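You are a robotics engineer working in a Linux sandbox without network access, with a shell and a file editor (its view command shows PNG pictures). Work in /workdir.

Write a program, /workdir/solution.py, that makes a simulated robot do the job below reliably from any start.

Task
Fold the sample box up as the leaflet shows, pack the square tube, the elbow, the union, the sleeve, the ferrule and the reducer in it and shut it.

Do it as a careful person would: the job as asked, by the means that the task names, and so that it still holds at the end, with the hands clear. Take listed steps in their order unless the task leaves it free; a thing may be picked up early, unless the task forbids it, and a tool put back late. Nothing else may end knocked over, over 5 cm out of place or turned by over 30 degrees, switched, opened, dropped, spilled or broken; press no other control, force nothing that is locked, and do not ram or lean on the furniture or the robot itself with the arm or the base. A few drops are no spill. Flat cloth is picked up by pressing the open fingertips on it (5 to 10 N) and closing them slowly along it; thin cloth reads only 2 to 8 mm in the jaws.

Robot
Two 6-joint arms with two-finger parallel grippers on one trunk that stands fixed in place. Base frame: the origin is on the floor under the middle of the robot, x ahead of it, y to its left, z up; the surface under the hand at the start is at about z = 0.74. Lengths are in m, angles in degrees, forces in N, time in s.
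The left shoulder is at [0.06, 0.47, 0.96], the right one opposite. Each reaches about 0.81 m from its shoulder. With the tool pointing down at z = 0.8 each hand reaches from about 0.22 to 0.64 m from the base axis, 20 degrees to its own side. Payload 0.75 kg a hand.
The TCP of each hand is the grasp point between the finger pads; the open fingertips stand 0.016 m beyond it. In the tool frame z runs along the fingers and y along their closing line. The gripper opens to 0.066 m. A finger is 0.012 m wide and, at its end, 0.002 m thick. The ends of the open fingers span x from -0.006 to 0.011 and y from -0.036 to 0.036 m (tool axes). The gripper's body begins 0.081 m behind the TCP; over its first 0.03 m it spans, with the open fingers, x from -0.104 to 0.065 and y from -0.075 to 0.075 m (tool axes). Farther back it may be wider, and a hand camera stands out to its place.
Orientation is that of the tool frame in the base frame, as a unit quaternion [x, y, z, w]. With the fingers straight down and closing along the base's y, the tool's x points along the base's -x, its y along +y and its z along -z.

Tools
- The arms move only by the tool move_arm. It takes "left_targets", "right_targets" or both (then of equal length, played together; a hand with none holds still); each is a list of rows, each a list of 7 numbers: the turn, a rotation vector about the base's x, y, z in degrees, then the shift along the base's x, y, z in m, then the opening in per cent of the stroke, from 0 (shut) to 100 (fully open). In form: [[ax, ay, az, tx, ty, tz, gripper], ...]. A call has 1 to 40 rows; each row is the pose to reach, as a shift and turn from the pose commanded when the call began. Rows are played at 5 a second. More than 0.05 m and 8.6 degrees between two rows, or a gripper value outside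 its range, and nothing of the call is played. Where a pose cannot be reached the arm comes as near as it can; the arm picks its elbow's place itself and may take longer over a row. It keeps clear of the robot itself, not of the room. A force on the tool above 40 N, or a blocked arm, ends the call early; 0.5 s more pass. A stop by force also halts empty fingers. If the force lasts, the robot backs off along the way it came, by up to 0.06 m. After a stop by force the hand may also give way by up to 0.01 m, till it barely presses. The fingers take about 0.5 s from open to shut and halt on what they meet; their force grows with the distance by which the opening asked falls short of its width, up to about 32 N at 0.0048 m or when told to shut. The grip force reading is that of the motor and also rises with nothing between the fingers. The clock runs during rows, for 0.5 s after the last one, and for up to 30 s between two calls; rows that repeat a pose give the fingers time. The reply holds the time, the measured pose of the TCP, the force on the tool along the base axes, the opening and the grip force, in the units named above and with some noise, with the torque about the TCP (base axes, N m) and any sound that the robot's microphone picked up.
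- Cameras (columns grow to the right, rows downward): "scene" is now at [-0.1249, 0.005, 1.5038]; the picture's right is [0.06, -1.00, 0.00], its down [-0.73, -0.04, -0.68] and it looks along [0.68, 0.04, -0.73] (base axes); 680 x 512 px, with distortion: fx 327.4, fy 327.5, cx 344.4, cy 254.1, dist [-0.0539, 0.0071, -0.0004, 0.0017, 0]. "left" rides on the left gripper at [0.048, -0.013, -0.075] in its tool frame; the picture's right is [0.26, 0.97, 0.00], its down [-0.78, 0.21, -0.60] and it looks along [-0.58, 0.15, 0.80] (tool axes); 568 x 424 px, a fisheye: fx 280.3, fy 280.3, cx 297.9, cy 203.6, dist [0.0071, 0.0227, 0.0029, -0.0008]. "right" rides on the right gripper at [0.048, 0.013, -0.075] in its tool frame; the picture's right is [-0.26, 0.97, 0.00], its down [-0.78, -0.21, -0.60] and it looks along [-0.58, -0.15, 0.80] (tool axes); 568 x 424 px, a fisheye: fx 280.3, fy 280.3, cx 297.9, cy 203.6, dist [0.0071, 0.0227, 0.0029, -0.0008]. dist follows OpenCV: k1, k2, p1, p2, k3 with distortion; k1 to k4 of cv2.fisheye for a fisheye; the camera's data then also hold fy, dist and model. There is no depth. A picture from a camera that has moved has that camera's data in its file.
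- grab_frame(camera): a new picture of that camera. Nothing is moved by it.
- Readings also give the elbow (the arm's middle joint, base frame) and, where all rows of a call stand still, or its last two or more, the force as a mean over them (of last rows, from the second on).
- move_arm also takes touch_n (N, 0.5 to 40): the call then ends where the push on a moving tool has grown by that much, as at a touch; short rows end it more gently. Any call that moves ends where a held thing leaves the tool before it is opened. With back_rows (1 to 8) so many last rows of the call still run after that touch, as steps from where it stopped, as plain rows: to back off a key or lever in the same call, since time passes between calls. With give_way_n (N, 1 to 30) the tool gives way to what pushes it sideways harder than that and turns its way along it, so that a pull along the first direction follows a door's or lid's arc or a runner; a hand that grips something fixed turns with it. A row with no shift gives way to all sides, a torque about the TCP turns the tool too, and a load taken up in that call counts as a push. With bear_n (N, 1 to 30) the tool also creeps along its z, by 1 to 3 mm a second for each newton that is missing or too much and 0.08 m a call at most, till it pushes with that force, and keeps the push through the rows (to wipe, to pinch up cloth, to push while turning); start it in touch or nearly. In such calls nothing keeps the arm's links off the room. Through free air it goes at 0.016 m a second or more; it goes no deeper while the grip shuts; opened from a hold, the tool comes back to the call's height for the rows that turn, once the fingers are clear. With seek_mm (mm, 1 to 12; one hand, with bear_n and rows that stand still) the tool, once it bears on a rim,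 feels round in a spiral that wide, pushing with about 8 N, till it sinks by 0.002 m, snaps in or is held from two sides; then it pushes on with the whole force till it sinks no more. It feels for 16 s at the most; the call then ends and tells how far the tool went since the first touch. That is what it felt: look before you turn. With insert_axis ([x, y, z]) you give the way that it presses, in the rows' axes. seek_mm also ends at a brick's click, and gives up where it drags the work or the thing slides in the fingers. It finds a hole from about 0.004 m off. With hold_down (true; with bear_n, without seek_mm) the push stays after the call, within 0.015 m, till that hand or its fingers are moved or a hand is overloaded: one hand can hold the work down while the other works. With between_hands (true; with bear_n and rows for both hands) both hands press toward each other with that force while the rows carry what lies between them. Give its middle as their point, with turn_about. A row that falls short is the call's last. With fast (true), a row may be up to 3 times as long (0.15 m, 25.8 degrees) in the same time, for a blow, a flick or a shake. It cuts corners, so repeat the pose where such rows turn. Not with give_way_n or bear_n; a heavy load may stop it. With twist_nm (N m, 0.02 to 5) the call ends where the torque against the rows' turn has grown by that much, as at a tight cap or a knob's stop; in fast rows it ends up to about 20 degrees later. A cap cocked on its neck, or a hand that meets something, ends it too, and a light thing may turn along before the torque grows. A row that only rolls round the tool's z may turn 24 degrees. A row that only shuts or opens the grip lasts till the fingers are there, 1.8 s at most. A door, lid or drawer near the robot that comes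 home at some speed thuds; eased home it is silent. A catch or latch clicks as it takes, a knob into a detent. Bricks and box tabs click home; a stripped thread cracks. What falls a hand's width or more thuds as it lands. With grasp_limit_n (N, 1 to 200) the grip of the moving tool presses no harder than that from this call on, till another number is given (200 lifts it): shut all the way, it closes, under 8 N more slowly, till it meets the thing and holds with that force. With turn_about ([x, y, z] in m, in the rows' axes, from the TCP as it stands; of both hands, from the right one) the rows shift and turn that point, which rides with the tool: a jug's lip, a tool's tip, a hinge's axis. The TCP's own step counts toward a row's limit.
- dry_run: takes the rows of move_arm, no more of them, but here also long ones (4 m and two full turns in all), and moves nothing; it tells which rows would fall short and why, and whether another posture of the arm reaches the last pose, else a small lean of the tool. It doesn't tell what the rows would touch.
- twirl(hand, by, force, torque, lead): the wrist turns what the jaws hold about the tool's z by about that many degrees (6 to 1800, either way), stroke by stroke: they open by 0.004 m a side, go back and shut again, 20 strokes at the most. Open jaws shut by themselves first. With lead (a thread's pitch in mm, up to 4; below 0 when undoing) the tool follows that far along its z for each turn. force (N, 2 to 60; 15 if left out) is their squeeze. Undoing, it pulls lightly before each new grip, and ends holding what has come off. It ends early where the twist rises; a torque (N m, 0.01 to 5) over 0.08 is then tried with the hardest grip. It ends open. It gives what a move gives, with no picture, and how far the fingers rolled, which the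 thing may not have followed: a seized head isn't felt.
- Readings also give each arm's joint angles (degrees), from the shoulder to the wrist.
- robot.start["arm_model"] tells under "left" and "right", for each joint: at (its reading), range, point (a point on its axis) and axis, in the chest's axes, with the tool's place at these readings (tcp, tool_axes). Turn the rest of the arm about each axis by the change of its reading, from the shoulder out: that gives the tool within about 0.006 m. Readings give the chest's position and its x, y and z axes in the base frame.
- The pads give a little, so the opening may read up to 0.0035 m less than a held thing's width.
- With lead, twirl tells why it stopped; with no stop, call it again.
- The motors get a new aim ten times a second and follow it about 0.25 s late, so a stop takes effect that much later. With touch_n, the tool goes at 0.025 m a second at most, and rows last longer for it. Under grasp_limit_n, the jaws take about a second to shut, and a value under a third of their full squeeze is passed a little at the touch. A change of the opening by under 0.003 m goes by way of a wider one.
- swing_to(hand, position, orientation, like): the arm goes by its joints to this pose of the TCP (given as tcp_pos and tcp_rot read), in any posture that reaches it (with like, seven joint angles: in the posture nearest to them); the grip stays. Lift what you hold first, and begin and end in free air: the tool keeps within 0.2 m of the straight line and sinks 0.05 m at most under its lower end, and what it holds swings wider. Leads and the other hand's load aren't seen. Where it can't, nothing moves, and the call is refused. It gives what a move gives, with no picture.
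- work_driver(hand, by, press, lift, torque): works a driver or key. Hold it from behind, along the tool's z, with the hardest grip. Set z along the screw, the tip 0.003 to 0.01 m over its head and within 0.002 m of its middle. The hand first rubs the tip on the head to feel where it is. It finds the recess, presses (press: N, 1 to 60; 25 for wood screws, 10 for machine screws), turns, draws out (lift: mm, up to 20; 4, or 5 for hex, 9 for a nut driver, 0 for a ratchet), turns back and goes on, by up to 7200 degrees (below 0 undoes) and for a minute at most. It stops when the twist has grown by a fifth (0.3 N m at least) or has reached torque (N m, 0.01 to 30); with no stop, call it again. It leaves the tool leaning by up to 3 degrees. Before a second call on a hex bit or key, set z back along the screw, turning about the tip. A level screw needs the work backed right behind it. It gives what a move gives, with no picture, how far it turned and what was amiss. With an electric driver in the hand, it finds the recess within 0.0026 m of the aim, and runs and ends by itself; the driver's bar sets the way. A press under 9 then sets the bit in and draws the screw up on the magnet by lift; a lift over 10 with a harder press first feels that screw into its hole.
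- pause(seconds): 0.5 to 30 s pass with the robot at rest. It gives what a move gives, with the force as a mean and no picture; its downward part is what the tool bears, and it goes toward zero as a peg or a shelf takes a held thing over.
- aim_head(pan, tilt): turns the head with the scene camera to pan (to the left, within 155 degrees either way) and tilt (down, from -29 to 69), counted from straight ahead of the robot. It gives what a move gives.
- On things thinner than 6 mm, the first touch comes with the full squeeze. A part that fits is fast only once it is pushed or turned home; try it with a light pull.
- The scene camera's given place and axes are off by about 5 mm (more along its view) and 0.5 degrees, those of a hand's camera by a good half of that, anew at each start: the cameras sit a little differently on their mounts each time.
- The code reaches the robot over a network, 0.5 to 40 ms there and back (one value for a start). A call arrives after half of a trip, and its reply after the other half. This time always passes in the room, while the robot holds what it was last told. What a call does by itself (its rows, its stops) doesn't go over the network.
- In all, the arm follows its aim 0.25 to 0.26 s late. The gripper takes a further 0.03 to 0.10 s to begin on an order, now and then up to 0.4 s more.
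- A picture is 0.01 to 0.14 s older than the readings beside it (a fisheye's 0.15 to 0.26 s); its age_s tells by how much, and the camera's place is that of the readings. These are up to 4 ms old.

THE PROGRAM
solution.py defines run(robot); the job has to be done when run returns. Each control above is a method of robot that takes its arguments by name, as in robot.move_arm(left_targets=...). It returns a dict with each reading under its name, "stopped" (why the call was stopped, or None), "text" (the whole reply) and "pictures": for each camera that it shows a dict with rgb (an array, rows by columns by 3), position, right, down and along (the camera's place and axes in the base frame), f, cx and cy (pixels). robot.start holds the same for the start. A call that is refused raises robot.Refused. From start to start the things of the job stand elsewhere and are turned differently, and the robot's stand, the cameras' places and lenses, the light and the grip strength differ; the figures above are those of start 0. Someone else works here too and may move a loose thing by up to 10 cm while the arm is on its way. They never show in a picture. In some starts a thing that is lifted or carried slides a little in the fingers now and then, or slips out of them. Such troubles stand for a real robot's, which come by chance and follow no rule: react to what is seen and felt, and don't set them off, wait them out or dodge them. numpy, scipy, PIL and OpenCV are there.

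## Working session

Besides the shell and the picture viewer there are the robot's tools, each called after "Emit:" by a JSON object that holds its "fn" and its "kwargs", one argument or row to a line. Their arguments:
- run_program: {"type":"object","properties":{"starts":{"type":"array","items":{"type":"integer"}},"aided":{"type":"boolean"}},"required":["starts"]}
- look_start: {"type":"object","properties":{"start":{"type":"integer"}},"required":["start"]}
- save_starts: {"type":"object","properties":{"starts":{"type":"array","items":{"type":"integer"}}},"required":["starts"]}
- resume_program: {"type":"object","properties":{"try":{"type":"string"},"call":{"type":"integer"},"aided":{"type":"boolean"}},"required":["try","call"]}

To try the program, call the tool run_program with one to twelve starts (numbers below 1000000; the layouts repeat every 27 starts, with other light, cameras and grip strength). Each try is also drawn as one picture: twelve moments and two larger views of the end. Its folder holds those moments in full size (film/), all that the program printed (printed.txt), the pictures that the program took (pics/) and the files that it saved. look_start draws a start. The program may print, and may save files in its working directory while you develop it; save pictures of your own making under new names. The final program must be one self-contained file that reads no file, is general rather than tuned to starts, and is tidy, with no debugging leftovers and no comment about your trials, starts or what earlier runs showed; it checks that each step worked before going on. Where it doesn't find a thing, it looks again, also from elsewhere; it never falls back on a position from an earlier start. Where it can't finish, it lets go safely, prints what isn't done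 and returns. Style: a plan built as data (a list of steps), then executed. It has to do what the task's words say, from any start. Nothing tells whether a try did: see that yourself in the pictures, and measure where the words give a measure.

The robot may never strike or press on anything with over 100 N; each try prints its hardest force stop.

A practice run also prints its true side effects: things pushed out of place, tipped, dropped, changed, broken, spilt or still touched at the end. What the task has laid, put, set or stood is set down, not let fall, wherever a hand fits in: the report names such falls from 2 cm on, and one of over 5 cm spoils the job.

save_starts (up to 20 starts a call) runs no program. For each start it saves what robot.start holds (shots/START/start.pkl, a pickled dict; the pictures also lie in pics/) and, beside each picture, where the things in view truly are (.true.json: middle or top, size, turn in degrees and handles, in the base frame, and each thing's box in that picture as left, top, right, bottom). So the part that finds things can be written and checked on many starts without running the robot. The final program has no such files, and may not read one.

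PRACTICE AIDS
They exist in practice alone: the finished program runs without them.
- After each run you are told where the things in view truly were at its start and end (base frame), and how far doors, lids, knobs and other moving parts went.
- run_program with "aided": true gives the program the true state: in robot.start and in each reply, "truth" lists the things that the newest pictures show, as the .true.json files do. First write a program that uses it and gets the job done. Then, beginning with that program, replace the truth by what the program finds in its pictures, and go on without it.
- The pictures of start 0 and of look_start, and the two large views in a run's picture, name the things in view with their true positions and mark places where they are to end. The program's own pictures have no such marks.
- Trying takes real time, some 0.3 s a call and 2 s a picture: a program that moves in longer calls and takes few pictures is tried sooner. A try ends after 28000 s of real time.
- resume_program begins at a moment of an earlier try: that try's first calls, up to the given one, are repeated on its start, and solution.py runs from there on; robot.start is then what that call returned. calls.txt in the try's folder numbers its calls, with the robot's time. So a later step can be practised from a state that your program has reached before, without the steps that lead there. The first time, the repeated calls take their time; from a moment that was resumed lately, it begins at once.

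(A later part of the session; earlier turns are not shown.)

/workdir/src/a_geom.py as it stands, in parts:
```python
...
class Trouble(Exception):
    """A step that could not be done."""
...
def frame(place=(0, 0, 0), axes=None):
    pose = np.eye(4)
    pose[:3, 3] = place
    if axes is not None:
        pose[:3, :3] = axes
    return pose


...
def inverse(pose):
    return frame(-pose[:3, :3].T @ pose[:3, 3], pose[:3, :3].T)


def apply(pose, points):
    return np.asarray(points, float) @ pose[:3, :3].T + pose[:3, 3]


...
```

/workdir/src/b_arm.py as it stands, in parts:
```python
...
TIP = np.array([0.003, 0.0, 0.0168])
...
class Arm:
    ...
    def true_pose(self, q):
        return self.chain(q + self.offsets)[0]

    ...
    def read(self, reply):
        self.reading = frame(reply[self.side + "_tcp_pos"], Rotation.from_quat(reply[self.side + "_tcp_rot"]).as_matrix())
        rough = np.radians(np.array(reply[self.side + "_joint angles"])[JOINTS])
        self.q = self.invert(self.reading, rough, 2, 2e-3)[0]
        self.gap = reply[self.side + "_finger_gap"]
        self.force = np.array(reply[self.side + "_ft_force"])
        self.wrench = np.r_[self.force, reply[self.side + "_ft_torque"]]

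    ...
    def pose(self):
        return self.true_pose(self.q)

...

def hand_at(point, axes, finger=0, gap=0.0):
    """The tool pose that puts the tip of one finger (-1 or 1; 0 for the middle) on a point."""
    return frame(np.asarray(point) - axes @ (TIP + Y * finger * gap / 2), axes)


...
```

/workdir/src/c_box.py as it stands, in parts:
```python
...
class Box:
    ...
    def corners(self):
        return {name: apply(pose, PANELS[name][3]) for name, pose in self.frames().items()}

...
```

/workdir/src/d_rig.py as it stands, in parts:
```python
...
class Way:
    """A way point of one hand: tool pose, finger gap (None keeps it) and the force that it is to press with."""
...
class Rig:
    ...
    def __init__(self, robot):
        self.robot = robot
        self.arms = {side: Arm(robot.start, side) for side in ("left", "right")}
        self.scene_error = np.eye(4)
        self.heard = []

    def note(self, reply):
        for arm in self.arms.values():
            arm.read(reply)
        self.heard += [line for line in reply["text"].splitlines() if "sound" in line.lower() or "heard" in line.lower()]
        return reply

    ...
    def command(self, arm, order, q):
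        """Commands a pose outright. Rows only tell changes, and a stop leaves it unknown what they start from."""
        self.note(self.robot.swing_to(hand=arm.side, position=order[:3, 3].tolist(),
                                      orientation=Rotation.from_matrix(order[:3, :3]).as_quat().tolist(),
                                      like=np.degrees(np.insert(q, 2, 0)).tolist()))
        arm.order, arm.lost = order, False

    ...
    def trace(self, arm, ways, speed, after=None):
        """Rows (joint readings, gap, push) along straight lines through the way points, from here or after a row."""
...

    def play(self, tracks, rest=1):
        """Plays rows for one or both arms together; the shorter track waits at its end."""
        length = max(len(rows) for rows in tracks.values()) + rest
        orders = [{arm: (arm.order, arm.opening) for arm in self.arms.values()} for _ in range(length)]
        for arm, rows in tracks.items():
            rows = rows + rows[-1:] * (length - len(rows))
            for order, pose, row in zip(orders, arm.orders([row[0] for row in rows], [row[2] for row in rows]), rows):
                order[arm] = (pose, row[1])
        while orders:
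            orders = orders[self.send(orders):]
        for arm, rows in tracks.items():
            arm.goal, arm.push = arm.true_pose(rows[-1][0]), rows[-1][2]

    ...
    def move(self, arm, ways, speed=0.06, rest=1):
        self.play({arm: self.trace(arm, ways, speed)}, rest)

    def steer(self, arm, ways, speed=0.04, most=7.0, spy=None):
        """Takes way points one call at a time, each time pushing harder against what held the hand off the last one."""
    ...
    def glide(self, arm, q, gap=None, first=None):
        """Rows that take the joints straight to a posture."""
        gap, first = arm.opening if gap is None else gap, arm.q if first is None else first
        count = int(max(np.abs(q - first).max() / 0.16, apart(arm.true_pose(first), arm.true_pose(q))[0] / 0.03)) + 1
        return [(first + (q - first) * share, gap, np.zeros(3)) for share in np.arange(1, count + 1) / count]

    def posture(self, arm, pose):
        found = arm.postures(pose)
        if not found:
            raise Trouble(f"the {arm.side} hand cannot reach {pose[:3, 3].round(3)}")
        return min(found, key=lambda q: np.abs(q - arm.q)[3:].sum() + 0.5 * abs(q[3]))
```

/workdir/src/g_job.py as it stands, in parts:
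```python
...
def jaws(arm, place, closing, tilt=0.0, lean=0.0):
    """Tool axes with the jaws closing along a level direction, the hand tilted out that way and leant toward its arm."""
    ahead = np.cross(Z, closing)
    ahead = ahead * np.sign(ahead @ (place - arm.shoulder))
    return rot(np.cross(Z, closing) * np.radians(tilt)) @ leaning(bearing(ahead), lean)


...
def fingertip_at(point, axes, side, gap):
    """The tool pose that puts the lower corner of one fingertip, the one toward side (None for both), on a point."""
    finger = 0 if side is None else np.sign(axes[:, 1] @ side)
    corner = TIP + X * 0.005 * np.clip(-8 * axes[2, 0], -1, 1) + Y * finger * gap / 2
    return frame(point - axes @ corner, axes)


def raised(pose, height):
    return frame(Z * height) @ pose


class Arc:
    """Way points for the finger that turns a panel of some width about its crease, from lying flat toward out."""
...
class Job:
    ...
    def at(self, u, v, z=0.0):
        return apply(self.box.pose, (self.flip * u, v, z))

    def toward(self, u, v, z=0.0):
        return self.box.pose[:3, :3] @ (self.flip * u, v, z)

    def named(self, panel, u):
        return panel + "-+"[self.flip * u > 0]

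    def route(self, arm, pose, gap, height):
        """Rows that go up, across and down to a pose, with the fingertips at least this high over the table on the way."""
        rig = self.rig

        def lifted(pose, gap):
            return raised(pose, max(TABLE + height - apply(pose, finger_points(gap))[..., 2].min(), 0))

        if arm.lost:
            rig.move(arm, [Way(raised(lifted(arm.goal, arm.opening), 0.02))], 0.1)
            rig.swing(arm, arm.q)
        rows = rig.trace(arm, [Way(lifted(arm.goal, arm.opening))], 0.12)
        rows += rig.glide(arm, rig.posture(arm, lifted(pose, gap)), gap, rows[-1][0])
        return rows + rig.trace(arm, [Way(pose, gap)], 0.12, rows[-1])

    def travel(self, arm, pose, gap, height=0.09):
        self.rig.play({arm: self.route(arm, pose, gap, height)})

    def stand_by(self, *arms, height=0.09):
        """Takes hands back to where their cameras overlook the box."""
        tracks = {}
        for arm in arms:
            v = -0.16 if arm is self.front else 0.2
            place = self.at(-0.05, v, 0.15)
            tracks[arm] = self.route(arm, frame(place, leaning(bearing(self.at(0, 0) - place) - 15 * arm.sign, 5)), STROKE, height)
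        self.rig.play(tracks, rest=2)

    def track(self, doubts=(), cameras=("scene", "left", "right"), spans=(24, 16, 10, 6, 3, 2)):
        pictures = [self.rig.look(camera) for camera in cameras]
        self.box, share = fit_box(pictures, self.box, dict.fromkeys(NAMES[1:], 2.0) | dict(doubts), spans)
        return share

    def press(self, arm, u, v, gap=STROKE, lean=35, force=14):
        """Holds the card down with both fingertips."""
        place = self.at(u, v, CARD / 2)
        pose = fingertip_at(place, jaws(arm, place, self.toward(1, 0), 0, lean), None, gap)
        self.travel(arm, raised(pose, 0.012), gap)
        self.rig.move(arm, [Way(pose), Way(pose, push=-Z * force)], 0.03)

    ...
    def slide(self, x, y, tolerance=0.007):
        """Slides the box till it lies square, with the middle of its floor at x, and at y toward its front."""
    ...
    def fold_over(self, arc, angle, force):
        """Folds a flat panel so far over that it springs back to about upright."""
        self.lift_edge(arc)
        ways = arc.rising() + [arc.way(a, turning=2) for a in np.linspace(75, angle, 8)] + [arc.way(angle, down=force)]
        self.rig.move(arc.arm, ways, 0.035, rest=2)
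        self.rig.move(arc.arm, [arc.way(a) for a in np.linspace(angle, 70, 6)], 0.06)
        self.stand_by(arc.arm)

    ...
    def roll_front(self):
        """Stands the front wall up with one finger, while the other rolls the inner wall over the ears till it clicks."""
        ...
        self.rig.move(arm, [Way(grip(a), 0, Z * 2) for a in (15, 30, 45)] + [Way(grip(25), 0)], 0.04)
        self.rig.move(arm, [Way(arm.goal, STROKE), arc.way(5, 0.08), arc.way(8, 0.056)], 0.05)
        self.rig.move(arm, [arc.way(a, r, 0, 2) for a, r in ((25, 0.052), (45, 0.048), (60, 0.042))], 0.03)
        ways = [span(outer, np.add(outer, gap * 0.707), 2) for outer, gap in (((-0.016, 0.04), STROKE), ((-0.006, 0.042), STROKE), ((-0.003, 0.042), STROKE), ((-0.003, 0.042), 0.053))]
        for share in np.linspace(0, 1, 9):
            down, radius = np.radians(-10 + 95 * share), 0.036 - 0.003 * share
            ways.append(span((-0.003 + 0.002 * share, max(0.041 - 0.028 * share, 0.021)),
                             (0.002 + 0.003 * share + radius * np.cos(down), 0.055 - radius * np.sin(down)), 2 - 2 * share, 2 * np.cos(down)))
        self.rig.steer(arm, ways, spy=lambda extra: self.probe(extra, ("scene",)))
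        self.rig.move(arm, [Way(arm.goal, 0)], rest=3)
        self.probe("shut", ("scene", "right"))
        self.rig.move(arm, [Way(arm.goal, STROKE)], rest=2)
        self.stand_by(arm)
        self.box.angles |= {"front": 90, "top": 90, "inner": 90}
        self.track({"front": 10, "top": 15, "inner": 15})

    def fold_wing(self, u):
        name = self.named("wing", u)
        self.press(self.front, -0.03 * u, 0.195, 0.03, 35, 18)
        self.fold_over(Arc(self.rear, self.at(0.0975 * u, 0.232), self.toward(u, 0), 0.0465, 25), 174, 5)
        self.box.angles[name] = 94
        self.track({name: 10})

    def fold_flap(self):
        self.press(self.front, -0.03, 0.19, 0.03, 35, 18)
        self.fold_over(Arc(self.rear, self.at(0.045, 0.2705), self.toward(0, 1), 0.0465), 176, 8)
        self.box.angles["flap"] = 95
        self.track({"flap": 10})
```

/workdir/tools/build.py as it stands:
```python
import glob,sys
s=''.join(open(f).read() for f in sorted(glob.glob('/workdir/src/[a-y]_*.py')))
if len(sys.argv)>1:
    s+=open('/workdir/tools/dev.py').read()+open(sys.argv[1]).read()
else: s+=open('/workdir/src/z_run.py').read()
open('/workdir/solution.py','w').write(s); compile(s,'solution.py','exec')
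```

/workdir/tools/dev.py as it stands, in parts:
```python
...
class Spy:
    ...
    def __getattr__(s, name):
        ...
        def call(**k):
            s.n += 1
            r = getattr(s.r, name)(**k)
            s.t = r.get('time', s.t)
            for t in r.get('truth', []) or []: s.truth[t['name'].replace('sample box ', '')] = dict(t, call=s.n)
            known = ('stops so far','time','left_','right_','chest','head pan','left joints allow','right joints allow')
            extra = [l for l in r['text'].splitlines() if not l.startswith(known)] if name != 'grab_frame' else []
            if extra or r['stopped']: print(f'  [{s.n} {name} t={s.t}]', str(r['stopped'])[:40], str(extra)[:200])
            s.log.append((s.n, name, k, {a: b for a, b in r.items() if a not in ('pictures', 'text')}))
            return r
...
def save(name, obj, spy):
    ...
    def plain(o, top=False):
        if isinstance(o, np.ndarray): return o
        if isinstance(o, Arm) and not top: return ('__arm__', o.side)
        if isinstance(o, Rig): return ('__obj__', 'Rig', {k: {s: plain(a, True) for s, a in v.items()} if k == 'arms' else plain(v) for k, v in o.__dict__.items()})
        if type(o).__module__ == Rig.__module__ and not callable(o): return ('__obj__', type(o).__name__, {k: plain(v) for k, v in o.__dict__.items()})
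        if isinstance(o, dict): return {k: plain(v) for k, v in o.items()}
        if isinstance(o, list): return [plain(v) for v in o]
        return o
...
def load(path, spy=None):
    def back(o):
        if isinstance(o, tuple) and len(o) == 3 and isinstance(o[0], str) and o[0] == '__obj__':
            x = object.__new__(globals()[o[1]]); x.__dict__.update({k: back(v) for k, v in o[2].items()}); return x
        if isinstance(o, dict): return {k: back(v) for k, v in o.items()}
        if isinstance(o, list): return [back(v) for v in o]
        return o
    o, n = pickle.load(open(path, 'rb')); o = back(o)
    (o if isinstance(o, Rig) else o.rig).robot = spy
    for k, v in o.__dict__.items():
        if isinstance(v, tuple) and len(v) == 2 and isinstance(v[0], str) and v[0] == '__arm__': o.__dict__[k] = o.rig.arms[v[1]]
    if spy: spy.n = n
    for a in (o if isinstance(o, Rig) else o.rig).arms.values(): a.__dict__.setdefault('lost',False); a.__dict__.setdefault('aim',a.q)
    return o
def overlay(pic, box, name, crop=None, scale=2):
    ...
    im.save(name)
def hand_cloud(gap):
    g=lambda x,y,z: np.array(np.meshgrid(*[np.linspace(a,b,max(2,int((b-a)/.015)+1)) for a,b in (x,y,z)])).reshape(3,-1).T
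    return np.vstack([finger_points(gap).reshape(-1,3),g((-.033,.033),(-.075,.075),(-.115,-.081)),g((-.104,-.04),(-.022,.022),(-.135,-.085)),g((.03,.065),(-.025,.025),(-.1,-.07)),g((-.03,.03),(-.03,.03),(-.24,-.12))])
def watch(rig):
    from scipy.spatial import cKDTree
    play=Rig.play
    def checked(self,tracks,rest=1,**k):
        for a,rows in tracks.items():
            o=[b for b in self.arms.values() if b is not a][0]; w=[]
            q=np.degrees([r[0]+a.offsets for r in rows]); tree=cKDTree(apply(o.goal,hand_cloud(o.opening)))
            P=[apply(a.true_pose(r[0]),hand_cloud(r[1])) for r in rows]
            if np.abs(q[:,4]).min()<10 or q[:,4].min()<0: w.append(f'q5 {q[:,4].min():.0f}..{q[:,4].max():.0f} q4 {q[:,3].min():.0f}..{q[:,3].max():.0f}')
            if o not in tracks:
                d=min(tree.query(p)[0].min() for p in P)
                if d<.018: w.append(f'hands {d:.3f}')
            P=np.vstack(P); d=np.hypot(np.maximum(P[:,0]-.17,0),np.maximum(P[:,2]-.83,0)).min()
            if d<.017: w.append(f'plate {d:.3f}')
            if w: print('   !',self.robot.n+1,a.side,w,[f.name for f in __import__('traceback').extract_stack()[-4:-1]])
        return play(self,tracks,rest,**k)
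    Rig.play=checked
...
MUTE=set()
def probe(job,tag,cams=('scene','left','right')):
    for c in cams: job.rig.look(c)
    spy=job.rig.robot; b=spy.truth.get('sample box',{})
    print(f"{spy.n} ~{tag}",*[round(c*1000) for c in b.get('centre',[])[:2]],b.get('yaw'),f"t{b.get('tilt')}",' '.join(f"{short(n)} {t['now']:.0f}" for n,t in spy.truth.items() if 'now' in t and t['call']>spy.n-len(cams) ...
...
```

View /tmp/m.png

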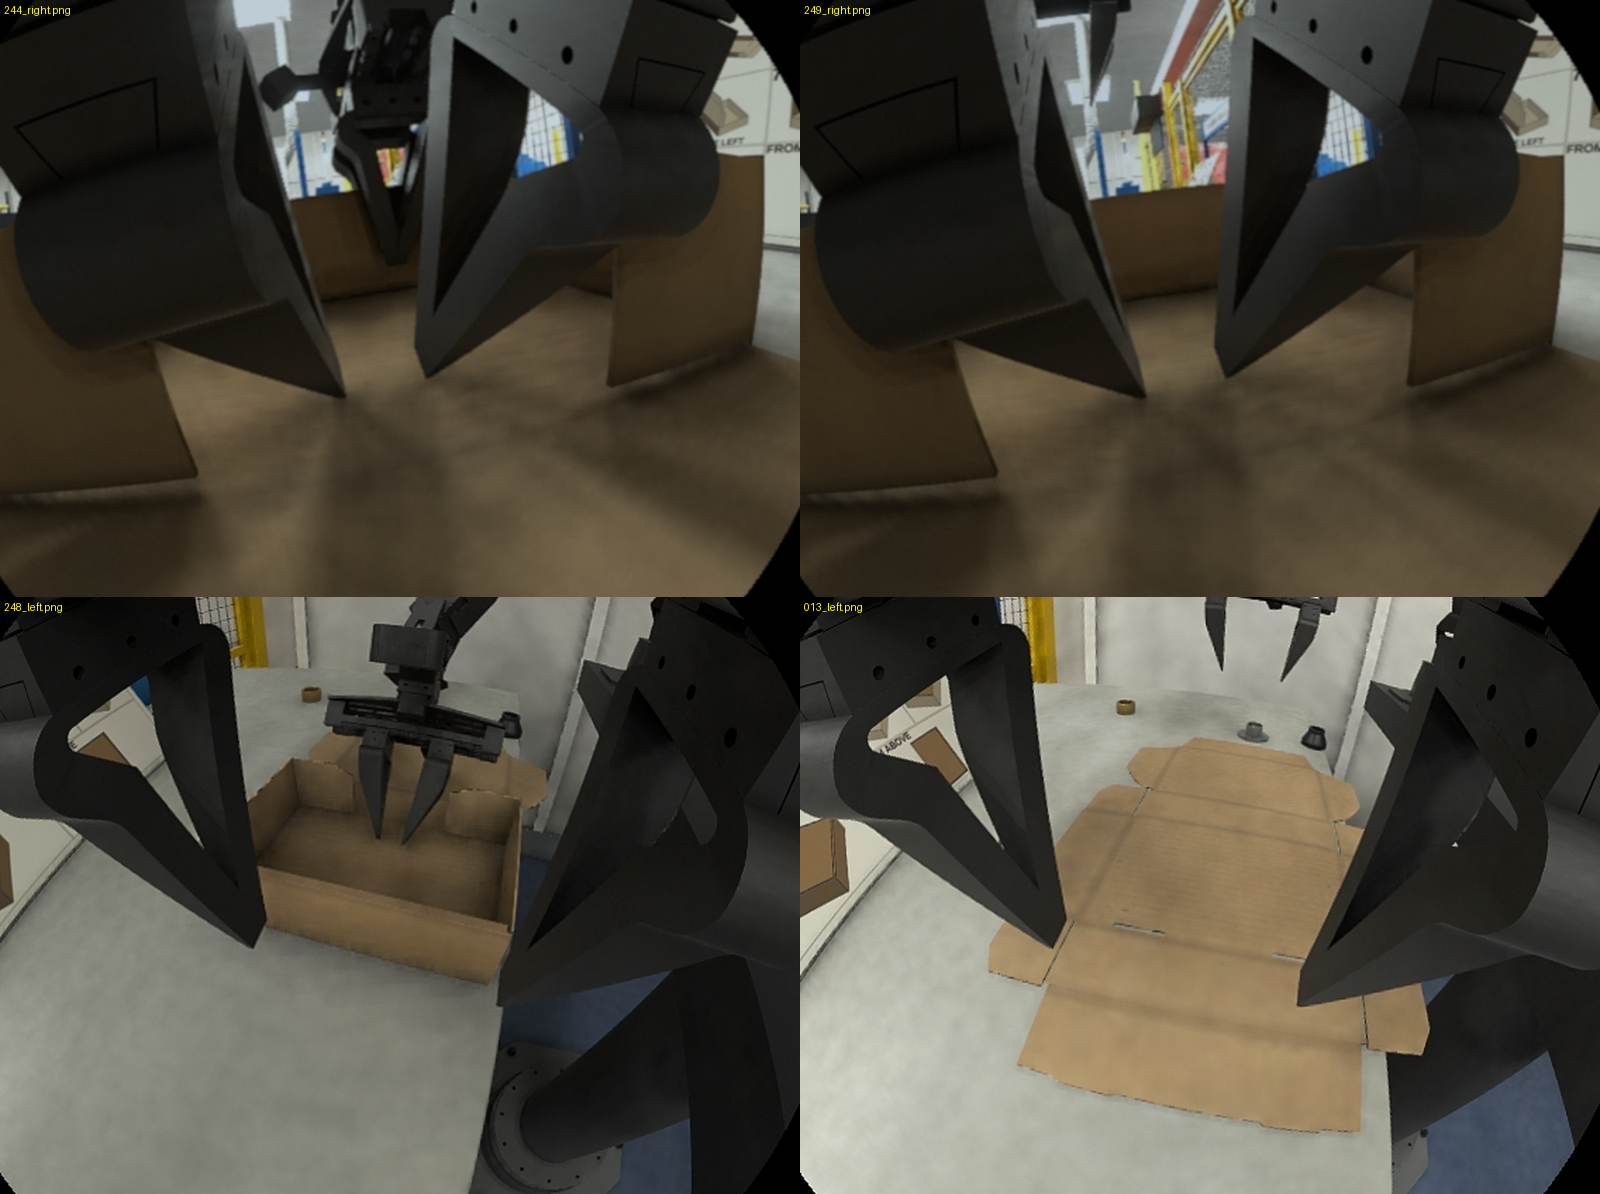

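```bash
cd /workdir && python3 - <<'EOF'
p='tools/dev.py'; s=open(p).read()
s=s.replace("""    return o
def overlay""","""    if spy and os.path.basename(os.getcwd())!='workdir':
        rig=o if isinstance(o, Rig) else o.rig
        for a in rig.arms.values(): rig.command(a,a.order,a.q)
    return o
def overlay""")
s=s.replace("""            if extra or r['stopped']""","""            new={k:v for k,v in r.items() if k not in s.start and k not in ('truth','left_mean force','right_mean force','pictures')}
            if new: print('   new',s.n,str(new)[:200])
            if extra or r['stopped']""")
open(p,'w').write(s)
p='src/g_job.py'; s=open(p).read()
s=s.replace('''self.rig.steer(arm, ways, spy=lambda extra: self.probe(extra, ("scene",)))''','''self.rig.steer(arm, ways)\n        self.probe("rolled", ("scene",))''')
open(p,'w').write(s)
EOF
cat > exp/e6.py <<'EOF'
def run(robot):
    spy=Spy(robot); job=load('/workdir/runs/034_start12/e.pkl',spy); watch(job.rig); MUTE.update({'Rbe','Lbe','r'})
    job.roll_front(); job.stand_by(job.rear)
    arm=job.front; out=job.toward(0,-1); rig=job.rig
    place=job.at(0.0,-0.067,0.051); pose=fingertip_at(place,jaws(arm,place,job.toward(1,0),0,30),None,0.03)
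    job.travel(arm,raised(pose,.02),0.03)
    for f in (4,8,14): rig.move(arm,[Way(pose,push=-Z*f)],.02,rest=3); job.probe(f'top{f}',('scene','right'))
    rig.move(arm,[Way(raised(pose,.02))]); job.probe('off',('scene','right'))
    place=job.at(0.0,-0.0724,0.012); pose=fingertip_at(place,jaws(arm,place,out),None,0)
    job.travel(arm,pose,0.03)
    rig.move(arm,[Way(pose,0)],rest=3); job.probe('pinch',('scene','right'))
    for t in (-8,8,0):
        rig.move(arm,[Way(fingertip_at(place,jaws(arm,place,out,t),None,0),0)],rest=3); job.probe(f'tilt{t}',('scene','right'))
    rig.move(arm,[Way(pose,0.04)],rest=2)
    job.stand_by(arm); job.track(); save('f',job,spy)
EOF
python3 tools/build.py exp/e6.py
```

```text
(no output)
```

Emit:
{"fn": "resume_program", "kwargs": {
  "try": "runs/034_start12",
  "call": 172,
  "aided": true
}}

```text
start 12: the program ran to its end; ended at 330 s after 63 calls; force stops 0; side effects: none; picture: runs/038_start12/film.png
truly, at the start (base frame, m): sample box middle [0.409, 0.037, 0.741], turned -180.0 degrees; square tube middle [0.642, 0.426, 0.75], turned 44.0 degrees; sample box inside top [0.409, 0.036, 0.742], turned -180.0 degrees; elbow middle [0.422, 0.386, 0.752], turned -74.0 degrees; union middle [0.674, 0.343, 0.755], turned -92.0 degrees; sleeve middle [0.631, -0.371, 0.75], turned 3.0 degrees; ferrule middle [0.408, -0.326, 0.751], turned -142.0 degrees; reducer middle [0.309, -0.344, 0.755], turned -159.0 degrees; sample box inner wall middle [0.408, 0.198, 0.741], turned to -0.0 degrees (shut 90.0, open 0.0); sample box wall top middle [0.408, 0.169, 0.741], turned to -0.0 degrees (shut 90.0, open 0.0); sample box front wall middle [0.408, 0.139, 0.741], turned to -0.0 degrees (shut 90.0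, open 0.0); sample box right lid wing middle [0.292, -0.167, 0.741], turned to 0.0 degrees (shut 90.0, open 0.0); sample box right front ear middle [0.281, 0.138, 0.741], turned to -0.0 degrees (shut 90.0, open 0.0); sample box right back ear middle [0.282, -0.064, 0.741], turned to 0.0 degrees (shut 90.0, open 0.0); sample box lid middle [0.41, -0.162, 0.741], turned to 0.0 degrees (shut 90.0, open 0.0); sample box back wall middle [0.41, -0.064, 0.741], turned to -0.0 degrees (shut 90.0, open 0.0)
truly, at the end (base frame, m): sample box middle [0.401, 0.01, 0.741], turned 180.0 degrees; square tube middle [0.642, 0.426, 0.75], turned 44.0 degrees; sample box inside top [0.401, 0.009, 0.742], turned 180.0 degrees; elbow middle [0.422, 0.386, 0.752], turned -74.0 degrees; union middle [0.674, 0.343, 0.755], turned -92.0 degrees; sleeve middle [0.631, -0.371, 0.75], turned 3.0 degrees; ferrule middle [0.404, -0.359, 0.751], turned -137.0 degrees; reducer middle [0.309, -0.344, 0.755], turned -159.0 degrees; sample box wall top middle [0.401, 0.083, 0.795], turned to 88.3 degrees (shut 90.0, open 0.0); sample box right front ear middle [0.329, 0.083, 0.768], turned to 89.6 degrees (shut 90.0, open 0.0); sample box front wall middle [0.401, 0.085, 0.768], turned to 89.5 degrees (shut 90.0, open 0.0); sample box inner wall middle [0.401, 0.08, 0.769], turned to 90.9 degrees (shut 90.0, open 0.0); sample box lid middle [0.4, -0.19, 0.741], turned to 0.0 degrees (shut 90.0, open 0.0); sample box right lid wing middle [0.282, -0.193, 0.741], turned to 0.3 degrees (shut 90.0, open 0.0); sample box right back ear middle [0.328, -0.061, 0.768], turned to 90.9 degrees (shut 90.0, open 0.0); sample box lid flap middle [0.4, -0.284, 0.741], turned to 0.2 degrees (shut 90.0, open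 0.0)
truly, parts that move: sample box inner wall turns from 90 (shut) to 0 (open) degrees: -0 at the start, -0 to 109.4 on the way, 90.9 at the end; sample box wall top turns from 90 (shut) to 0 (open) degrees: -0 at the start, -0 to 96.1 on the way, 88.3 at the end; sample box front wall turns from 90 (shut) to 0 (open) degrees: -0 at the start, -0 to 90.6 on the way, 89.5 at the end; sample box right lid wing turns from 90 (shut) to 0 (open) degrees: 0 at the start, 0 to 0.3 on the way, 0.3 at the end; sample box right front ear turns from 90 (shut) to 0 (open) degrees: -0 at the start, -0 to 90.5 on the way, 89.6 at the end; sample box right back ear turns from 90 (shut) to 0 (open) degrees: 0 at the start, 0 to 91.7 on the way, 90.9 at the end; sample box lid turns from 90 (shut) to 0 (open) degrees: 0 at the start, -1.3 to 0.1 on the way, 0 at the end; sample box back wall turns from 90 (shut) to 0 (open) degrees: -0 at the start, -0 to 0.6 on the way, 0 at the end
s allow a turn about the tool's z of": [100.0, -250.0], "right joints allow a turn about the tool's z of": [220.0, -120.0]}
211 ~top8 401 0 180.0 t3 Rside 89 Lside 89 inner 104 Rfe 90 Lfe 90 top 74 front 90 l d[0, 3, 2] F[-2, 2, 16] g30
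   new 212 {"left joints allow a turn about the tool's z of": [100.0, -250.0], "right joints allow a turn about the tool's z of": [220.0, -120.0]}
214 ~top14 401 0 180.0 t6 Rside 89 Lside 89 inner 104 Rfe 90 Lfe 90 top 74 front 90 l d[0, 5, 2] F[0, -1, 22] g30
   new 215 {"left joints allow a turn about the tool's z of": [100.0, -240.0], "right joints allow a turn about the tool's z of": [220.0, -120.0]}
217 ~off 401 1 -180.0 t0 Rside 89 Lside 89 inner 104 Rfe 90 Lfe 90 top 74 front 90 l d[2, 2, 1] F[-1, 0, -7] g30
   new 218 {"left joints allow a turn about the tool's z of": [220.0, -120.0], "right joints allow a turn about the tool's z of": [220.0, -120.0]}
   new 219 {"left joints allow a turn about the tool's z of": [220.0, -120.0], "right joints allow a turn about the tool's z of": [220.0, -120.0]}
221 ~pinch 400 9 -180.0 t0 Rside 89 Lside 89 inner 109 Rfe 90 Lfe 90 top 71 front 90 l d[-1, 1, -2] F[-7, 8, 3] g5
   new 222 {"left joints allow a turn about the tool's z of": [230.0, -120.0], "right joints allow a turn about the tool's z of": [220.0, -120.0]}
224 ~tilt-8 402 7 180.0 t2 Rside 89 Lside 89 inner 103 Rfe 90 Lfe 90 top 78 front 90 l d[1, -1, 2] F[-9, 12, 4] g6
   new 225 {"left joints allow a turn about the tool's z of": [220.0, -130.0], "right joints allow a turn about the tool's z of": [220.0, -120.0]}
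227 ~tilt8 402 8 -180.0 t7 Rside 89 Lside 89 inner 103 Rfe 90 Lfe 90 top 78 front 90 l d[0, 0, -1] F[10, -12, -6] g5
   new 228 {"left joints allow a turn about the tool's z of": [220.0, -120.0], "right joints allow a turn about the tool's z of": [220.0, -120.0]}
230 ~tilt0 401 10 180.0 t0 Rside 89 Lside 89 inner 102 Rfe 90 Lfe 90 top 78 front 90 l d[0, 2, 0] F[-10, 12, 2] g5
   new 231 {"left joints allow a turn about the tool's z of": [220.0, -120.0], "right joints allow a turn about the tool's z of": [220.0, -120.0], 'heard': 'click, click'}
  [231 move_arm t=325.9] None ['heard: click, click']
   new 232 {"left joints allow a turn about the tool's z of": [130.0, -210.0], "right joints allow a turn about the tool's z of": [220.0, -120.0]}
235 track 0.87: box 400 12 -179.6 / 401 10 180 t0 | front 91/90 top 87/88 inner 91/91 Rside 89 Rfe 88/90 Rbe 91/91 Lside 90 Lfe 93 Lbe 90
== saved f after call 235 t=330.1
```

```bash
cd /workdir && python3 - <<'EOF'
p='tools/dev.py'; s=open(p).read()
s=s.replace("if k not in s.start and k not in","if k not in s.start and 'joints allow' not in k and k not in").replace("'pictures')}","'pictures','heard')}")
open(p,'w').write(s)
p='src/d_rig.py'; s=open(p).read()
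s=s.replace('''        self.heard += [line for line in reply["text"].splitlines() if "sound" in line.lower() or "heard" in line.lower()]
''','''        self.clicks += str(reply.get("heard")).count("click")
''').replace("self.heard = []","self.clicks = 0")
open(p,'w').write(s)
p='src/g_job.py'; s=open(p).read()
a=s.index('        self.probe("rolled"'); b=s.index('    def fold_wing')
s=s[:a]+'''        self.seat_tabs(u)
        self.box.angles |= {"front": 90, "top": 90, "inner": 90}
        self.stand_by(arm, self.rear)
        self.track()

    def seat_tabs(self, u):
        """Squeezes the double wall and rocks the jaws, which draws the inner wall down, till its tabs drop into their slots."""
        arm, place = self.front, self.at(u, -0.0724, 0.014)
        upright, rocked = (fingertip_at(place, jaws(arm, place, self.toward(0, -1), tilt), None, 0) for tilt in (3, -8))
        for _ in range(4):
            if self.rig.clicks >= 2:
                break
            self.rig.move(arm, [Way(upright, 0.014)])
            self.rig.move(arm, [Way(upright, 0)], rest=2)
            self.rig.move(arm, [Way(rocked)], 0.04)
            self.probe("rocked", ("scene",))
            self.rig.move(arm, [Way(rocked, 0.014)])
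            self.probe("let", ("scene",))
        self.rig.move(arm, [Way(upright, 0.04)])

'''+s[b:]
a=s.index('    def fold_wing')
s=s[:a]+'''    def fold_wing(self, u):
        name = self.named("wing", u)
        self.press(self.front, -0.02 * u, 0.178, 0.045, 38, 16)
        self.fold_over(Arc(self.rear, self.at(0.0975 * u, 0.228), self.toward(u, 0), 0.0465, 25), 174, 5)
        self.box.angles[name] = 94
        self.track({name: 10})

    def fold_flap(self):
        self.press(self.front, -0.01, 0.178, 0.045, 38, 16)
        self.fold_over(Arc(self.rear, self.at(0.0, 0.2705), self.toward(0, 1), 0.0465), 112, 0)
        self.box.angles["flap"] = 58
        self.track({"flap": 10})
'''
open(p,'w').write(s)
p='tools/dev.py'; s=open(p).read()
s=s.replace("    if spy: spy.n = n\n","    if spy: spy.n = n\n    (o if isinstance(o, Rig) else o.rig).__dict__.setdefault('clicks',0)\n")
open(p,'w').write(s)
EOF
cat > exp/e6.py <<'EOF'
def run(robot):
    spy=Spy(robot); job=load('/workdir/runs/034_start12/e.pkl',spy); watch(job.rig); MUTE.update({'Rbe','Lbe','r','Rside','Lside','Rfe','Lfe'})
    job.roll_front(); save('f',job,spy)
    job.slide(.39,.075)
    job.fold_wing(1); job.fold_wing(-1); save('g',job,spy); job.fold_flap(); job.stand_by(job.front); job.track(); save('h',job,spy)
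EOF
python3 tools/build.py exp/e6.py
```

```text
(no output)
```

Emit:
{"fn": "resume_program", "kwargs": {
  "try": "runs/034_start12",
  "call": 172,
  "aided": true
}}

```text
start 12: the program crashed; ended at 331 s after 49 calls; force stops 1, the hardest at 40 N; side effects: none; picture: runs/039_start12/film.png
truly, at the start (base frame, m): sample box middle [0.409, 0.037, 0.741], turned -180.0 degrees; square tube middle [0.642, 0.426, 0.75], turned 44.0 degrees; sample box inside top [0.409, 0.036, 0.742], turned -180.0 degrees; elbow middle [0.422, 0.386, 0.752], turned -74.0 degrees; union middle [0.674, 0.343, 0.755], turned -92.0 degrees; sleeve middle [0.631, -0.371, 0.75], turned 3.0 degrees; ferrule middle [0.408, -0.326, 0.751], turned -142.0 degrees; reducer middle [0.309, -0.344, 0.755], turned -159.0 degrees; sample box inner wall middle [0.408, 0.198, 0.741], turned to -0.0 degrees (shut 90.0, open 0.0); sample box wall top middle [0.408, 0.169, 0.741], turned to -0.0 degrees (shut 90.0, open 0.0); sample box front wall middle [0.408, 0.139, 0.741], turned to -0.0 degrees (shut 90.0, open 0.0); sample box right lid wing middle [0.292, -0.167, 0.741], turned to 0.0 degrees (shut 90.0, open 0.0); sample box right front ear middle [0.281, 0.138, 0.741], turned to -0.0 degrees (shut 90.0, open 0.0); sample box right back ear middle [0.282, -0.064, 0.741], turned to 0.0 degrees (shut 90.0, open 0.0); sample box lid middle [0.41, -0.162, 0.741], turned to 0.0 degrees (shut 90.0, open 0.0); sample box back wall middle [0.41, -0.064, 0.741], turned to -0.0 degrees (shut 90.0, open 0.0)
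truly, at the end (base frame, m): sample box middle [0.392, 0.071, 0.741], turned 180.0 degrees; square tube middle [0.642, 0.426, 0.75], turned 44.0 degrees; sample box inside top [0.392, 0.069, 0.742], turned 180.0 degrees; elbow middle [0.422, 0.386, 0.752], turned -74.0 degrees; union middle [0.674, 0.343, 0.755], turned -92.0 degrees; sleeve middle [0.631, -0.371, 0.75], turned 3.0 degrees; ferrule middle [0.405, -0.339, 0.751], turned -127.0 degrees; reducer middle [0.309, -0.344, 0.755], turned -159.0 degrees; sample box lid middle [0.391, -0.129, 0.741], turned to 0.0 degrees (shut 90.0, open 0.0); sample box back wall middle [0.392, -0.031, 0.741], turned to -0.1 degrees (shut 90.0, open 0.0); sample box left back ear middle [0.464, -0.002, 0.768], turned to 91.0 degrees (shut 90.0, open 0.0); sample box right back ear middle [0.319, -0.001, 0.768], turned to 91.2 degrees (shut 90.0, open 0.0); sample box left lid wing middle [0.509, -0.134, 0.741], turned to 0.4 degrees (shut 90.0, open 0.0); sample box right lid wing middle [0.273, -0.132, 0.741], turned to 0.2 degrees (shut 90.0, open 0.0); sample box lid flap middle [0.39, -0.223, 0.741], turned to 0.4 degrees (shut 90.0, open 0.0); sample box left side middle [0.494, 0.07, 0.768], turned to 89.1 degrees (shut 90.0, open 0.0)
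truly, parts that move: sample box inner wall turns from 90 (shut) to 0 (open) degrees: -0 at the start, -0 to 106.8 on the way, 91.8 at the end; sample box wall top turns from 90 (shut) to 0 (open) degrees: -0 at the start, -0 to 96.4 on the way, 87.4 at the end; sample box front wall turns from 90 (shut) to 0 (open) degrees: -0 at the start, -0 to 90.6 on the way, 89.5 at the end; sample box right lid wing turns from 90 (shut) to 0 (open) degrees: 0 at the start, 0 to 0.2 on the way, 0.2 at the end; sample box right front ear turns from 90 (shut) to 0 (open) degrees: -0 at the start, -0 to 90.5 on the way, 89.6 at the end; sample box right back ear turns from 90 (shut) to 0 (open) degrees: 0 at the start, 0 to 91.7 on the way, 91.2 at the end; sample box lid turns from 90 (shut) to 0 (open) degrees: 0 at the start, 0 to 0 on the way, 0 at the end; sample box back wall turns from 90 (shut) to 0 (open) degrees: -0 at the start, -0.1 to 0.3 on the way, -0.1 at the end
5 -179.5 / 401 3 180 t0 | front 91/90 top 86/87 inner 92/92 Rside 89 Rfe 88/90 Rbe 92/92 Lside 89 Lfe 93 Lbe 91
== saved f after call 211 t=308.5
217 track 0.87: box 392 75 -179.3 / 394 72 -180 t0 | front 91/90 top 89/87 inner 94/92 Rside 89/89 Rfe 91/90 Rbe 91 Lside 91/89 Lfe 88/90 Lbe 91
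   ! 219 left ['hands 0.002'] ['fold_wing', 'press', 'travel']
   ! 220 left ['hands 0.005'] ['fold_wing', 'press', 'move']
   ! 221 right ['hands 0.005'] ['fold_over', 'lift_edge', 'travel']
   new 221 {'stops so far': '1, the hardest at 40 N', 'stopped in row 4 (right hand)': 'the force on the tool passed its limit at 40 N (the readings are from after the stop); the commanded pose is now the measur
  [221 move_arm t=330.9] stopped in row 4 (right hand): the force ['stopped in row 4 (right hand): the force on the tool passed its limit at 40 N (the readings are from after the stop); the commanded pose is now the measured one']
Traceback (most recent call last):
  File "solution.py", line 1144, in run
    job.fold_wing(1); job.fold_wing(-1); save('g',job,spy); job.fold_flap(); job.stand_by(job.front); job.track(); save('h',job,spy)
    ~~~~~~~~~~~~~^^^
  File "solution.py", line 1018, in fold_wing
    self.fold_over(Arc(self.rear, self.at(0.0975 * u, 0.228), self.toward(u, 0), 0.0465, 25), 174, 5)
    ~~~~~~~~~~~~~~^^^^^^^^^^^^^^^^^^^^^^^^^^^^^^^^^^^^^^^^^^^^^^^^^^^^^^^^^^^^^^^^^^^^^^^^^^^^^^^^^^^
  File "solution.py", line 914, in fold_over
    self.lift_edge(arc)
    ~~~~~~~~~~~~~~^^^^^
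  File "solution.py", line 897, in lift_edge
    self.travel(arm, above.pose, STROKE)
    ~~~~~~~~~~~^^^^^^^^^^^^^^^^^^^^^^^^^
  File "solution.py", line 824, in travel
    self.rig.play({arm: self.route(arm, pose, gap, height)})
    ~~~~~~~~~~~~~^^^^^^^^^^^^^^^^^^^^^^^^^^^^^^^^^^^^^^^^^^^
  File "solution.py", line 1111, in checked
    return play(self,tracks,rest,**k)
  File "solution.py", line 600, in play
    orders = orders[self.send(orders):]
                    ~~~~~~~~~^^^^^^^^
  File "solution.py", line 628, in send
    raise Halted(stop if reply["stopped"] else "a pose was out of reach")
<run_path>.Halted: stopped in row 4 (right hand): the force on the tool passed its limit at 40 N (the readings are from after the stop); the commanded pose is now the measured one
```

```bash
cd /workdir && head -c 1200 runs/039_start12/printed.txt; python3 - <<'EOF'
p='src/b_arm.py'; s=open(p).read()
s=s.replace('''def hand_at(point, axes, finger=0, gap=0.0):
    """The tool pose that puts the tip of one finger (-1 or 1; 0 for the middle) on a point."""
    return frame(np.asarray(point) - axes @ (TIP + Y * finger * gap / 2), axes)
''','''def hand_blocks(gap):
    """The hand as blocks in the tool's frame, each by two opposite corners."""
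    return np.array([[(-0.033, -0.075, -0.115), (0.033, 0.075, -0.081)], [(-0.104, -0.022, -0.135), (-0.04, 0.022, -0.085)],
                     [(0.03, -0.025, -0.1), (0.065, 0.025, -0.07)], [(-0.03, -0.03, -0.24), (0.03, 0.03, -0.12)],
                     [(-0.028, -gap / 2 - 0.027, -0.081), (0.028, gap / 2 + 0.027, -0.04)],
                     [(-0.01, -gap / 2 - 0.012, -0.04), (0.014, gap / 2 + 0.012, 0.017)]])


def hand_points(gap):
    grid = np.array(np.meshgrid(*[np.linspace(0, 1, 5)] * 3)).reshape(3, -1).T
    return np.vstack([low + grid * (high - low) for low, high in hand_blocks(gap)])


def hand_distance(points, pose, gap):
    """How near some points come to a hand."""
    local, blocks = apply(inverse(pose), points)[:, None], hand_blocks(gap)
    return np.linalg.norm(np.maximum(np.maximum(blocks[:, 0] - local, local - blocks[:, 1]), 0), axis=2).min()
''')
open(p,'w').write(s)
p='src/d_rig.py'; s=open(p).read()
s=s.replace('''    def play(self, tracks, rest=1):
        """Plays rows for one or both arms together; the shorter track waits at its end."""
''','''    def other(self, arm):
        return self.arms["left" if arm.side == "right" else "right"]

    def room(self, arm, rows):
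        """How near the hand comes to the other one along these rows."""
        other = self.other(arm)
        return min(hand_distance(apply(arm.true_pose(q), hand_points(gap)), other.goal, other.opening) for q, gap, _ in rows)

    def play(self, tracks, rest=1):
        """Plays rows for one or both arms together; the shorter track waits at its end."""
        if len(tracks) == 1 and any(self.room(arm, rows[1:] or rows) <= 0 for arm, rows in tracks.items()):
            raise Trouble("the hands would meet")
''')
open(p,'w').write(s)
p='src/g_job.py'; s=open(p).read()
a=s.index('        rows = rig.trace(arm, [Way(lifted(arm.goal, arm.opening))], 0.12)'); b=s.index('    def stand_by')
s=s[:a]+'''        first, last, routes = lifted(arm.goal, arm.opening), lifted(pose, gap), []
        for aside in (0, 0.05, 0.1):
            shift = frame(Y * arm.sign * aside)
            rows = rig.trace(arm, [Way(first)] + [Way(shift @ first)] * bool(aside), 0.12)
            rows += rig.glide(arm, rig.posture(arm, shift @ last), gap, rows[-1][0])
            routes.append(rows + rig.trace(arm, [Way(last)] * bool(aside) + [Way(pose, gap)], 0.12, rows[-1]))
            if rig.room(arm, routes[-1]) > min(0.02, rig.room(arm, [routes[-1][0], routes[-1][-1]]) - 0.003):
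                return routes[-1]
        return max(routes, key=lambda rows: rig.room(arm, rows))

    def travel(self, arm, pose, gap, height=0.09):
        """Takes a hand to a pose. The other one makes room first, unless it holds the work."""
        rig, other = self.rig, self.rig.other(arm)
        for _ in range(3):
            if not other.push.any() and rig.room(arm, [(rig.posture(arm, raised(pose, up)), gap, 0) for up in (0, 0.05, height)]) < 0.04:
                rig.play({other: self.route(other, frame(Y * other.sign * 0.08) @ other.goal, other.opening, height)}, rest=0)
        rig.play({arm: self.route(arm, pose, gap, height)})

'''+s[b:]
open(p,'w').write(s)
p='tools/dev.py'; s=open(p).read()
a=s.index('def hand_cloud'); b=s.index('def watch'); s=s[:a]+s[b:]
s=s.replace("; tree=cKDTree(apply(o.goal,hand_cloud(o.opening)))","").replace("hand_cloud","hand_points").replace("d=min(tree.query(p)[0].min() for p in P)\n                if d<.018","d=self.room(a,rows)\n                if d<.012")
s=s.replace("if k not in s.start and 'joints allow' not in k and","if k not in s.start and 'joints allow' not in k and 'stop' not in k and")
s=s.replace("""print(f'  [{s.n} {name} t={s.t}]', str(r['stopped'])[:40], str(extra)[:200])""","""print(f'  [{s.n} {name}]', ' '.join(extra).replace('; the commanded pose is now the measured one','').replace('(the readings are from after the stop)','')[:200])""")
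open(p,'w').write(s)
EOF
cat > exp/e6.py <<'EOF'
def run(robot):
    spy=Spy(robot); job=load('/workdir/runs/039_start12/f.pkl',spy); watch(job.rig); MUTE.update({'Rbe','Lbe','r','Rside','Lside','Rfe','Lfe'})
    job.slide(.39,.075)
    job.fold_wing(1); job.fold_wing(-1); save('g',job,spy); job.fold_flap(); job.stand_by(job.front); job.track(); save('h',job,spy)
EOF
python3 tools/build.py exp/e6.py
```

```text
   new 190 {'stopped in row 2 (left hand)': 'the held thing left the tool; the commanded pose is now the measured one'}
  [190 move_arm t=285.1] stopped in row 2 (left hand): the held t ['stopped in row 2 (left hand): the held thing left the tool; the commanded pose is now the measured one']
   ! 197 left ['hands 0.015'] ['roll_front', 'seat_tabs', 'move']
198 ~rocked 405 7 179.0 t0 inner 107 top 74 front 90 l d[0, -1, 4] F[-14, 17, 6] g7
   ! 199 left ['hands 0.015'] ['roll_front', 'seat_tabs', 'move']
200 ~let 405 7 179.0 t0 inner 105 top 73 front 90 l d[0, 0, 0] F[-12, 14, 2] g14
   ! 201 left ['hands 0.015'] ['roll_front', 'seat_tabs', 'move']
   ! 203 left ['hands 0.015'] ['roll_front', 'seat_tabs', 'move']
  [203 move_arm t=299.6] None ['heard: click, click']
204 ~rocked 405 7 180.0 t0 inner 93 top 87 front 90 l d[-1, 0, 0] F[-14, 18, 2] g7
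   ! 205 left ['hands 0.015'] ['roll_front', 'seat_tabs', 'move']
206 ~let 405 7 179.0 t0 inner 92 top 87 front 90 l d[0, 0, 0] F[-10, 10, 2] g14
   ! 207 left ['hands 0.015'] ['roll_front', 'seat_tabs', 'move']
211 track 0.85: box 400 5 -179.5 / 401 3 180 t0 | front 91/90 top 86/87 inner 92/92 Rside 89 Rfe 88/90 Rbe 92/92 Lside 89 Lfe 93 
```

Emit:
{"fn": "resume_program", "kwargs": {
  "try": "runs/039_start12",
  "call": 211,
  "aided": true
}}

```text
start 12: the program crashed; ended at 394 s after 55 calls; force stops 0; side effects: sample box lid is still touched; picture: runs/040_start12/film.png
truly, at the start (base frame, m): sample box middle [0.409, 0.037, 0.741], turned -180.0 degrees; square tube middle [0.642, 0.426, 0.75], turned 44.0 degrees; sample box inside top [0.409, 0.036, 0.742], turned -180.0 degrees; elbow middle [0.422, 0.386, 0.752], turned -74.0 degrees; union middle [0.674, 0.343, 0.755], turned -92.0 degrees; sleeve middle [0.631, -0.371, 0.75], turned 3.0 degrees; ferrule middle [0.408, -0.326, 0.751], turned -142.0 degrees; reducer middle [0.309, -0.344, 0.755], turned -159.0 degrees; sample box inner wall middle [0.408, 0.198, 0.741], turned to -0.0 degrees (shut 90.0, open 0.0); sample box wall top middle [0.408, 0.169, 0.741], turned to -0.0 degrees (shut 90.0, open 0.0); sample box front wall middle [0.408, 0.139, 0.741], turned to -0.0 degrees (shut 90.0, open 0.0); sample box right lid wing middle [0.292, -0.167, 0.741], turned to 0.0 degrees (shut 90.0, open 0.0); sample box right front ear middle [0.281, 0.138, 0.741], turned to -0.0 degrees (shut 90.0, open 0.0); sample box right back ear middle [0.282, -0.064, 0.741], turned to 0.0 degrees (shut 90.0, open 0.0); sample box lid middle [0.41, -0.162, 0.741], turned to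 0.0 degrees (shut 90.0, open 0.0); sample box back wall middle [0.41, -0.064, 0.741], turned to -0.0 degrees (shut 90.0, open 0.0)
truly, at the end (base frame, m): sample box middle [0.391, 0.075, 0.741], turned 177.0 degrees; square tube middle [0.642, 0.426, 0.75], turned 44.0 degrees; sample box inside top [0.391, 0.073, 0.742], turned 177.0 degrees; elbow middle [0.422, 0.386, 0.752], turned -74.0 degrees; union middle [0.674, 0.343, 0.755], turned -92.0 degrees; sleeve middle [0.631, -0.371, 0.75], turned 3.0 degrees; ferrule middle [0.405, -0.343, 0.751], turned -129.0 degrees; reducer middle [0.309, -0.344, 0.755], turned -159.0 degrees; sample box lid middle [0.38, -0.125, 0.741], turned to 0.1 degrees (shut 90.0, open 0.0); sample box left lid wing middle [0.498, -0.135, 0.741], turned to 1.1 degrees (shut 90.0, open 0.0); sample box back wall middle [0.386, -0.027, 0.741], turned to -0.1 degrees (shut 90.0, open 0.0); sample box right lid wing middle [0.262, -0.122, 0.741], turned to 0.2 degrees (shut 90.0, open 0.0); sample box right back ear middle [0.315, 0.007, 0.768], turned to 91.0 degrees (shut 90.0, open 0.0); sample box lid flap middle [0.375, -0.219, 0.741], turned to 0.3 degrees (shut 90.0, open 0.0); sample box left back ear middle [0.46, -0.001, 0.768], turned to 90.8 degrees (shut 90.0, open 0.0); sample box right side middle [0.29, 0.08, 0.768], turned to 88.6 degrees (shut 90.0, open 0.0)
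truly, parts that move: sample box inner wall turns from 90 (shut) to 0 (open) degrees: -0 at the start, -0 to 106.5 on the way, 104.5 at the end; sample box wall top turns from 90 (shut) to 0 (open) degrees: -0 at the start, -0 to 96.1 on the way, 73.7 at the end; sample box front wall turns from 90 (shut) to 0 (open) degrees: -0 at the start, -0 to 90.6 on the way, 89.6 at the end; sample box right lid wing turns from 90 (shut) to 0 (open) degrees: 0 at the start, 0 to 0.3 on the way, 0.2 at the end; sample box right front ear turns from 90 (shut) to 0 (open) degrees: -0 at the start, -0 to 90.5 on the way, 89.6 at the end; sample box right back ear turns from 90 (shut) to 0 (open) degrees: 0 at the start, 0 to 91.7 on the way, 91 at the end; sample box lid turns from 90 (shut) to 0 (open) degrees: 0 at the start, 0 to 0.6 on the way, 0.1 at the end; sample box back wall turns from 90 (shut) to 0 (open) degrees: -0 at the start, -0.9 to 0.6 on the way, -0.1 at the end
219 track 0.90: box 397 73 179.8 / 399 70 179 t0 | front 91/90 top 76/74 inner 107/104 Rside 88/89 Rfe 91/90 Rbe 91 Lside 91/89 Lfe 89/90 Lbe 91
225 track 0.88: box 389 75 180.0 / 391 73 179 t0 | front 91/90 top 72/74 inner 104/104 Rside 88/89 Rfe 91/90 Rbe 91 Lside 90/89 Lfe 88 Lbe 91
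lift 1 7.8 15.9
lift 2 8.5 15.7
lift 3 8.6 14.9
lift 4 9.2 16.2
lift 5 9.8 15.4
lift 6 10.0 14.4
   ! 267 right ['hands 0.000'] ['fold_wing', 'fold_over', 'stand_by']
Traceback (most recent call last):
  File "solution.py", line 1175, in run
    job.fold_wing(1); job.fold_wing(-1); save('g',job,spy); job.fold_flap(); job.stand_by(job.front); job.track(); save('h',job,spy)
    ~~~~~~~~~~~~~^^^
  File "solution.py", line 1053, in fold_wing
    self.fold_over(Arc(self.rear, self.at(0.0975 * u, 0.228), self.toward(u, 0), 0.0465, 25), 174, 5)
    ~~~~~~~~~~~~~~^^^^^^^^^^^^^^^^^^^^^^^^^^^^^^^^^^^^^^^^^^^^^^^^^^^^^^^^^^^^^^^^^^^^^^^^^^^^^^^^^^^
  File "solution.py", line 953, in fold_over
    self.stand_by(arc.arm)
    ~~~~~~~~~~~~~^^^^^^^^^
  File "solution.py", line 868, in stand_by
    self.rig.play(tracks, rest=2)
    ~~~~~~~~~~~~~^^^^^^^^^^^^^^^^
  File "solution.py", line 1143, in checked
    return play(self,tracks,rest,**k)
  File "solution.py", line 616, in play
    raise Trouble("the hands would meet")
<run_path>.Trouble: the hands would meet
```

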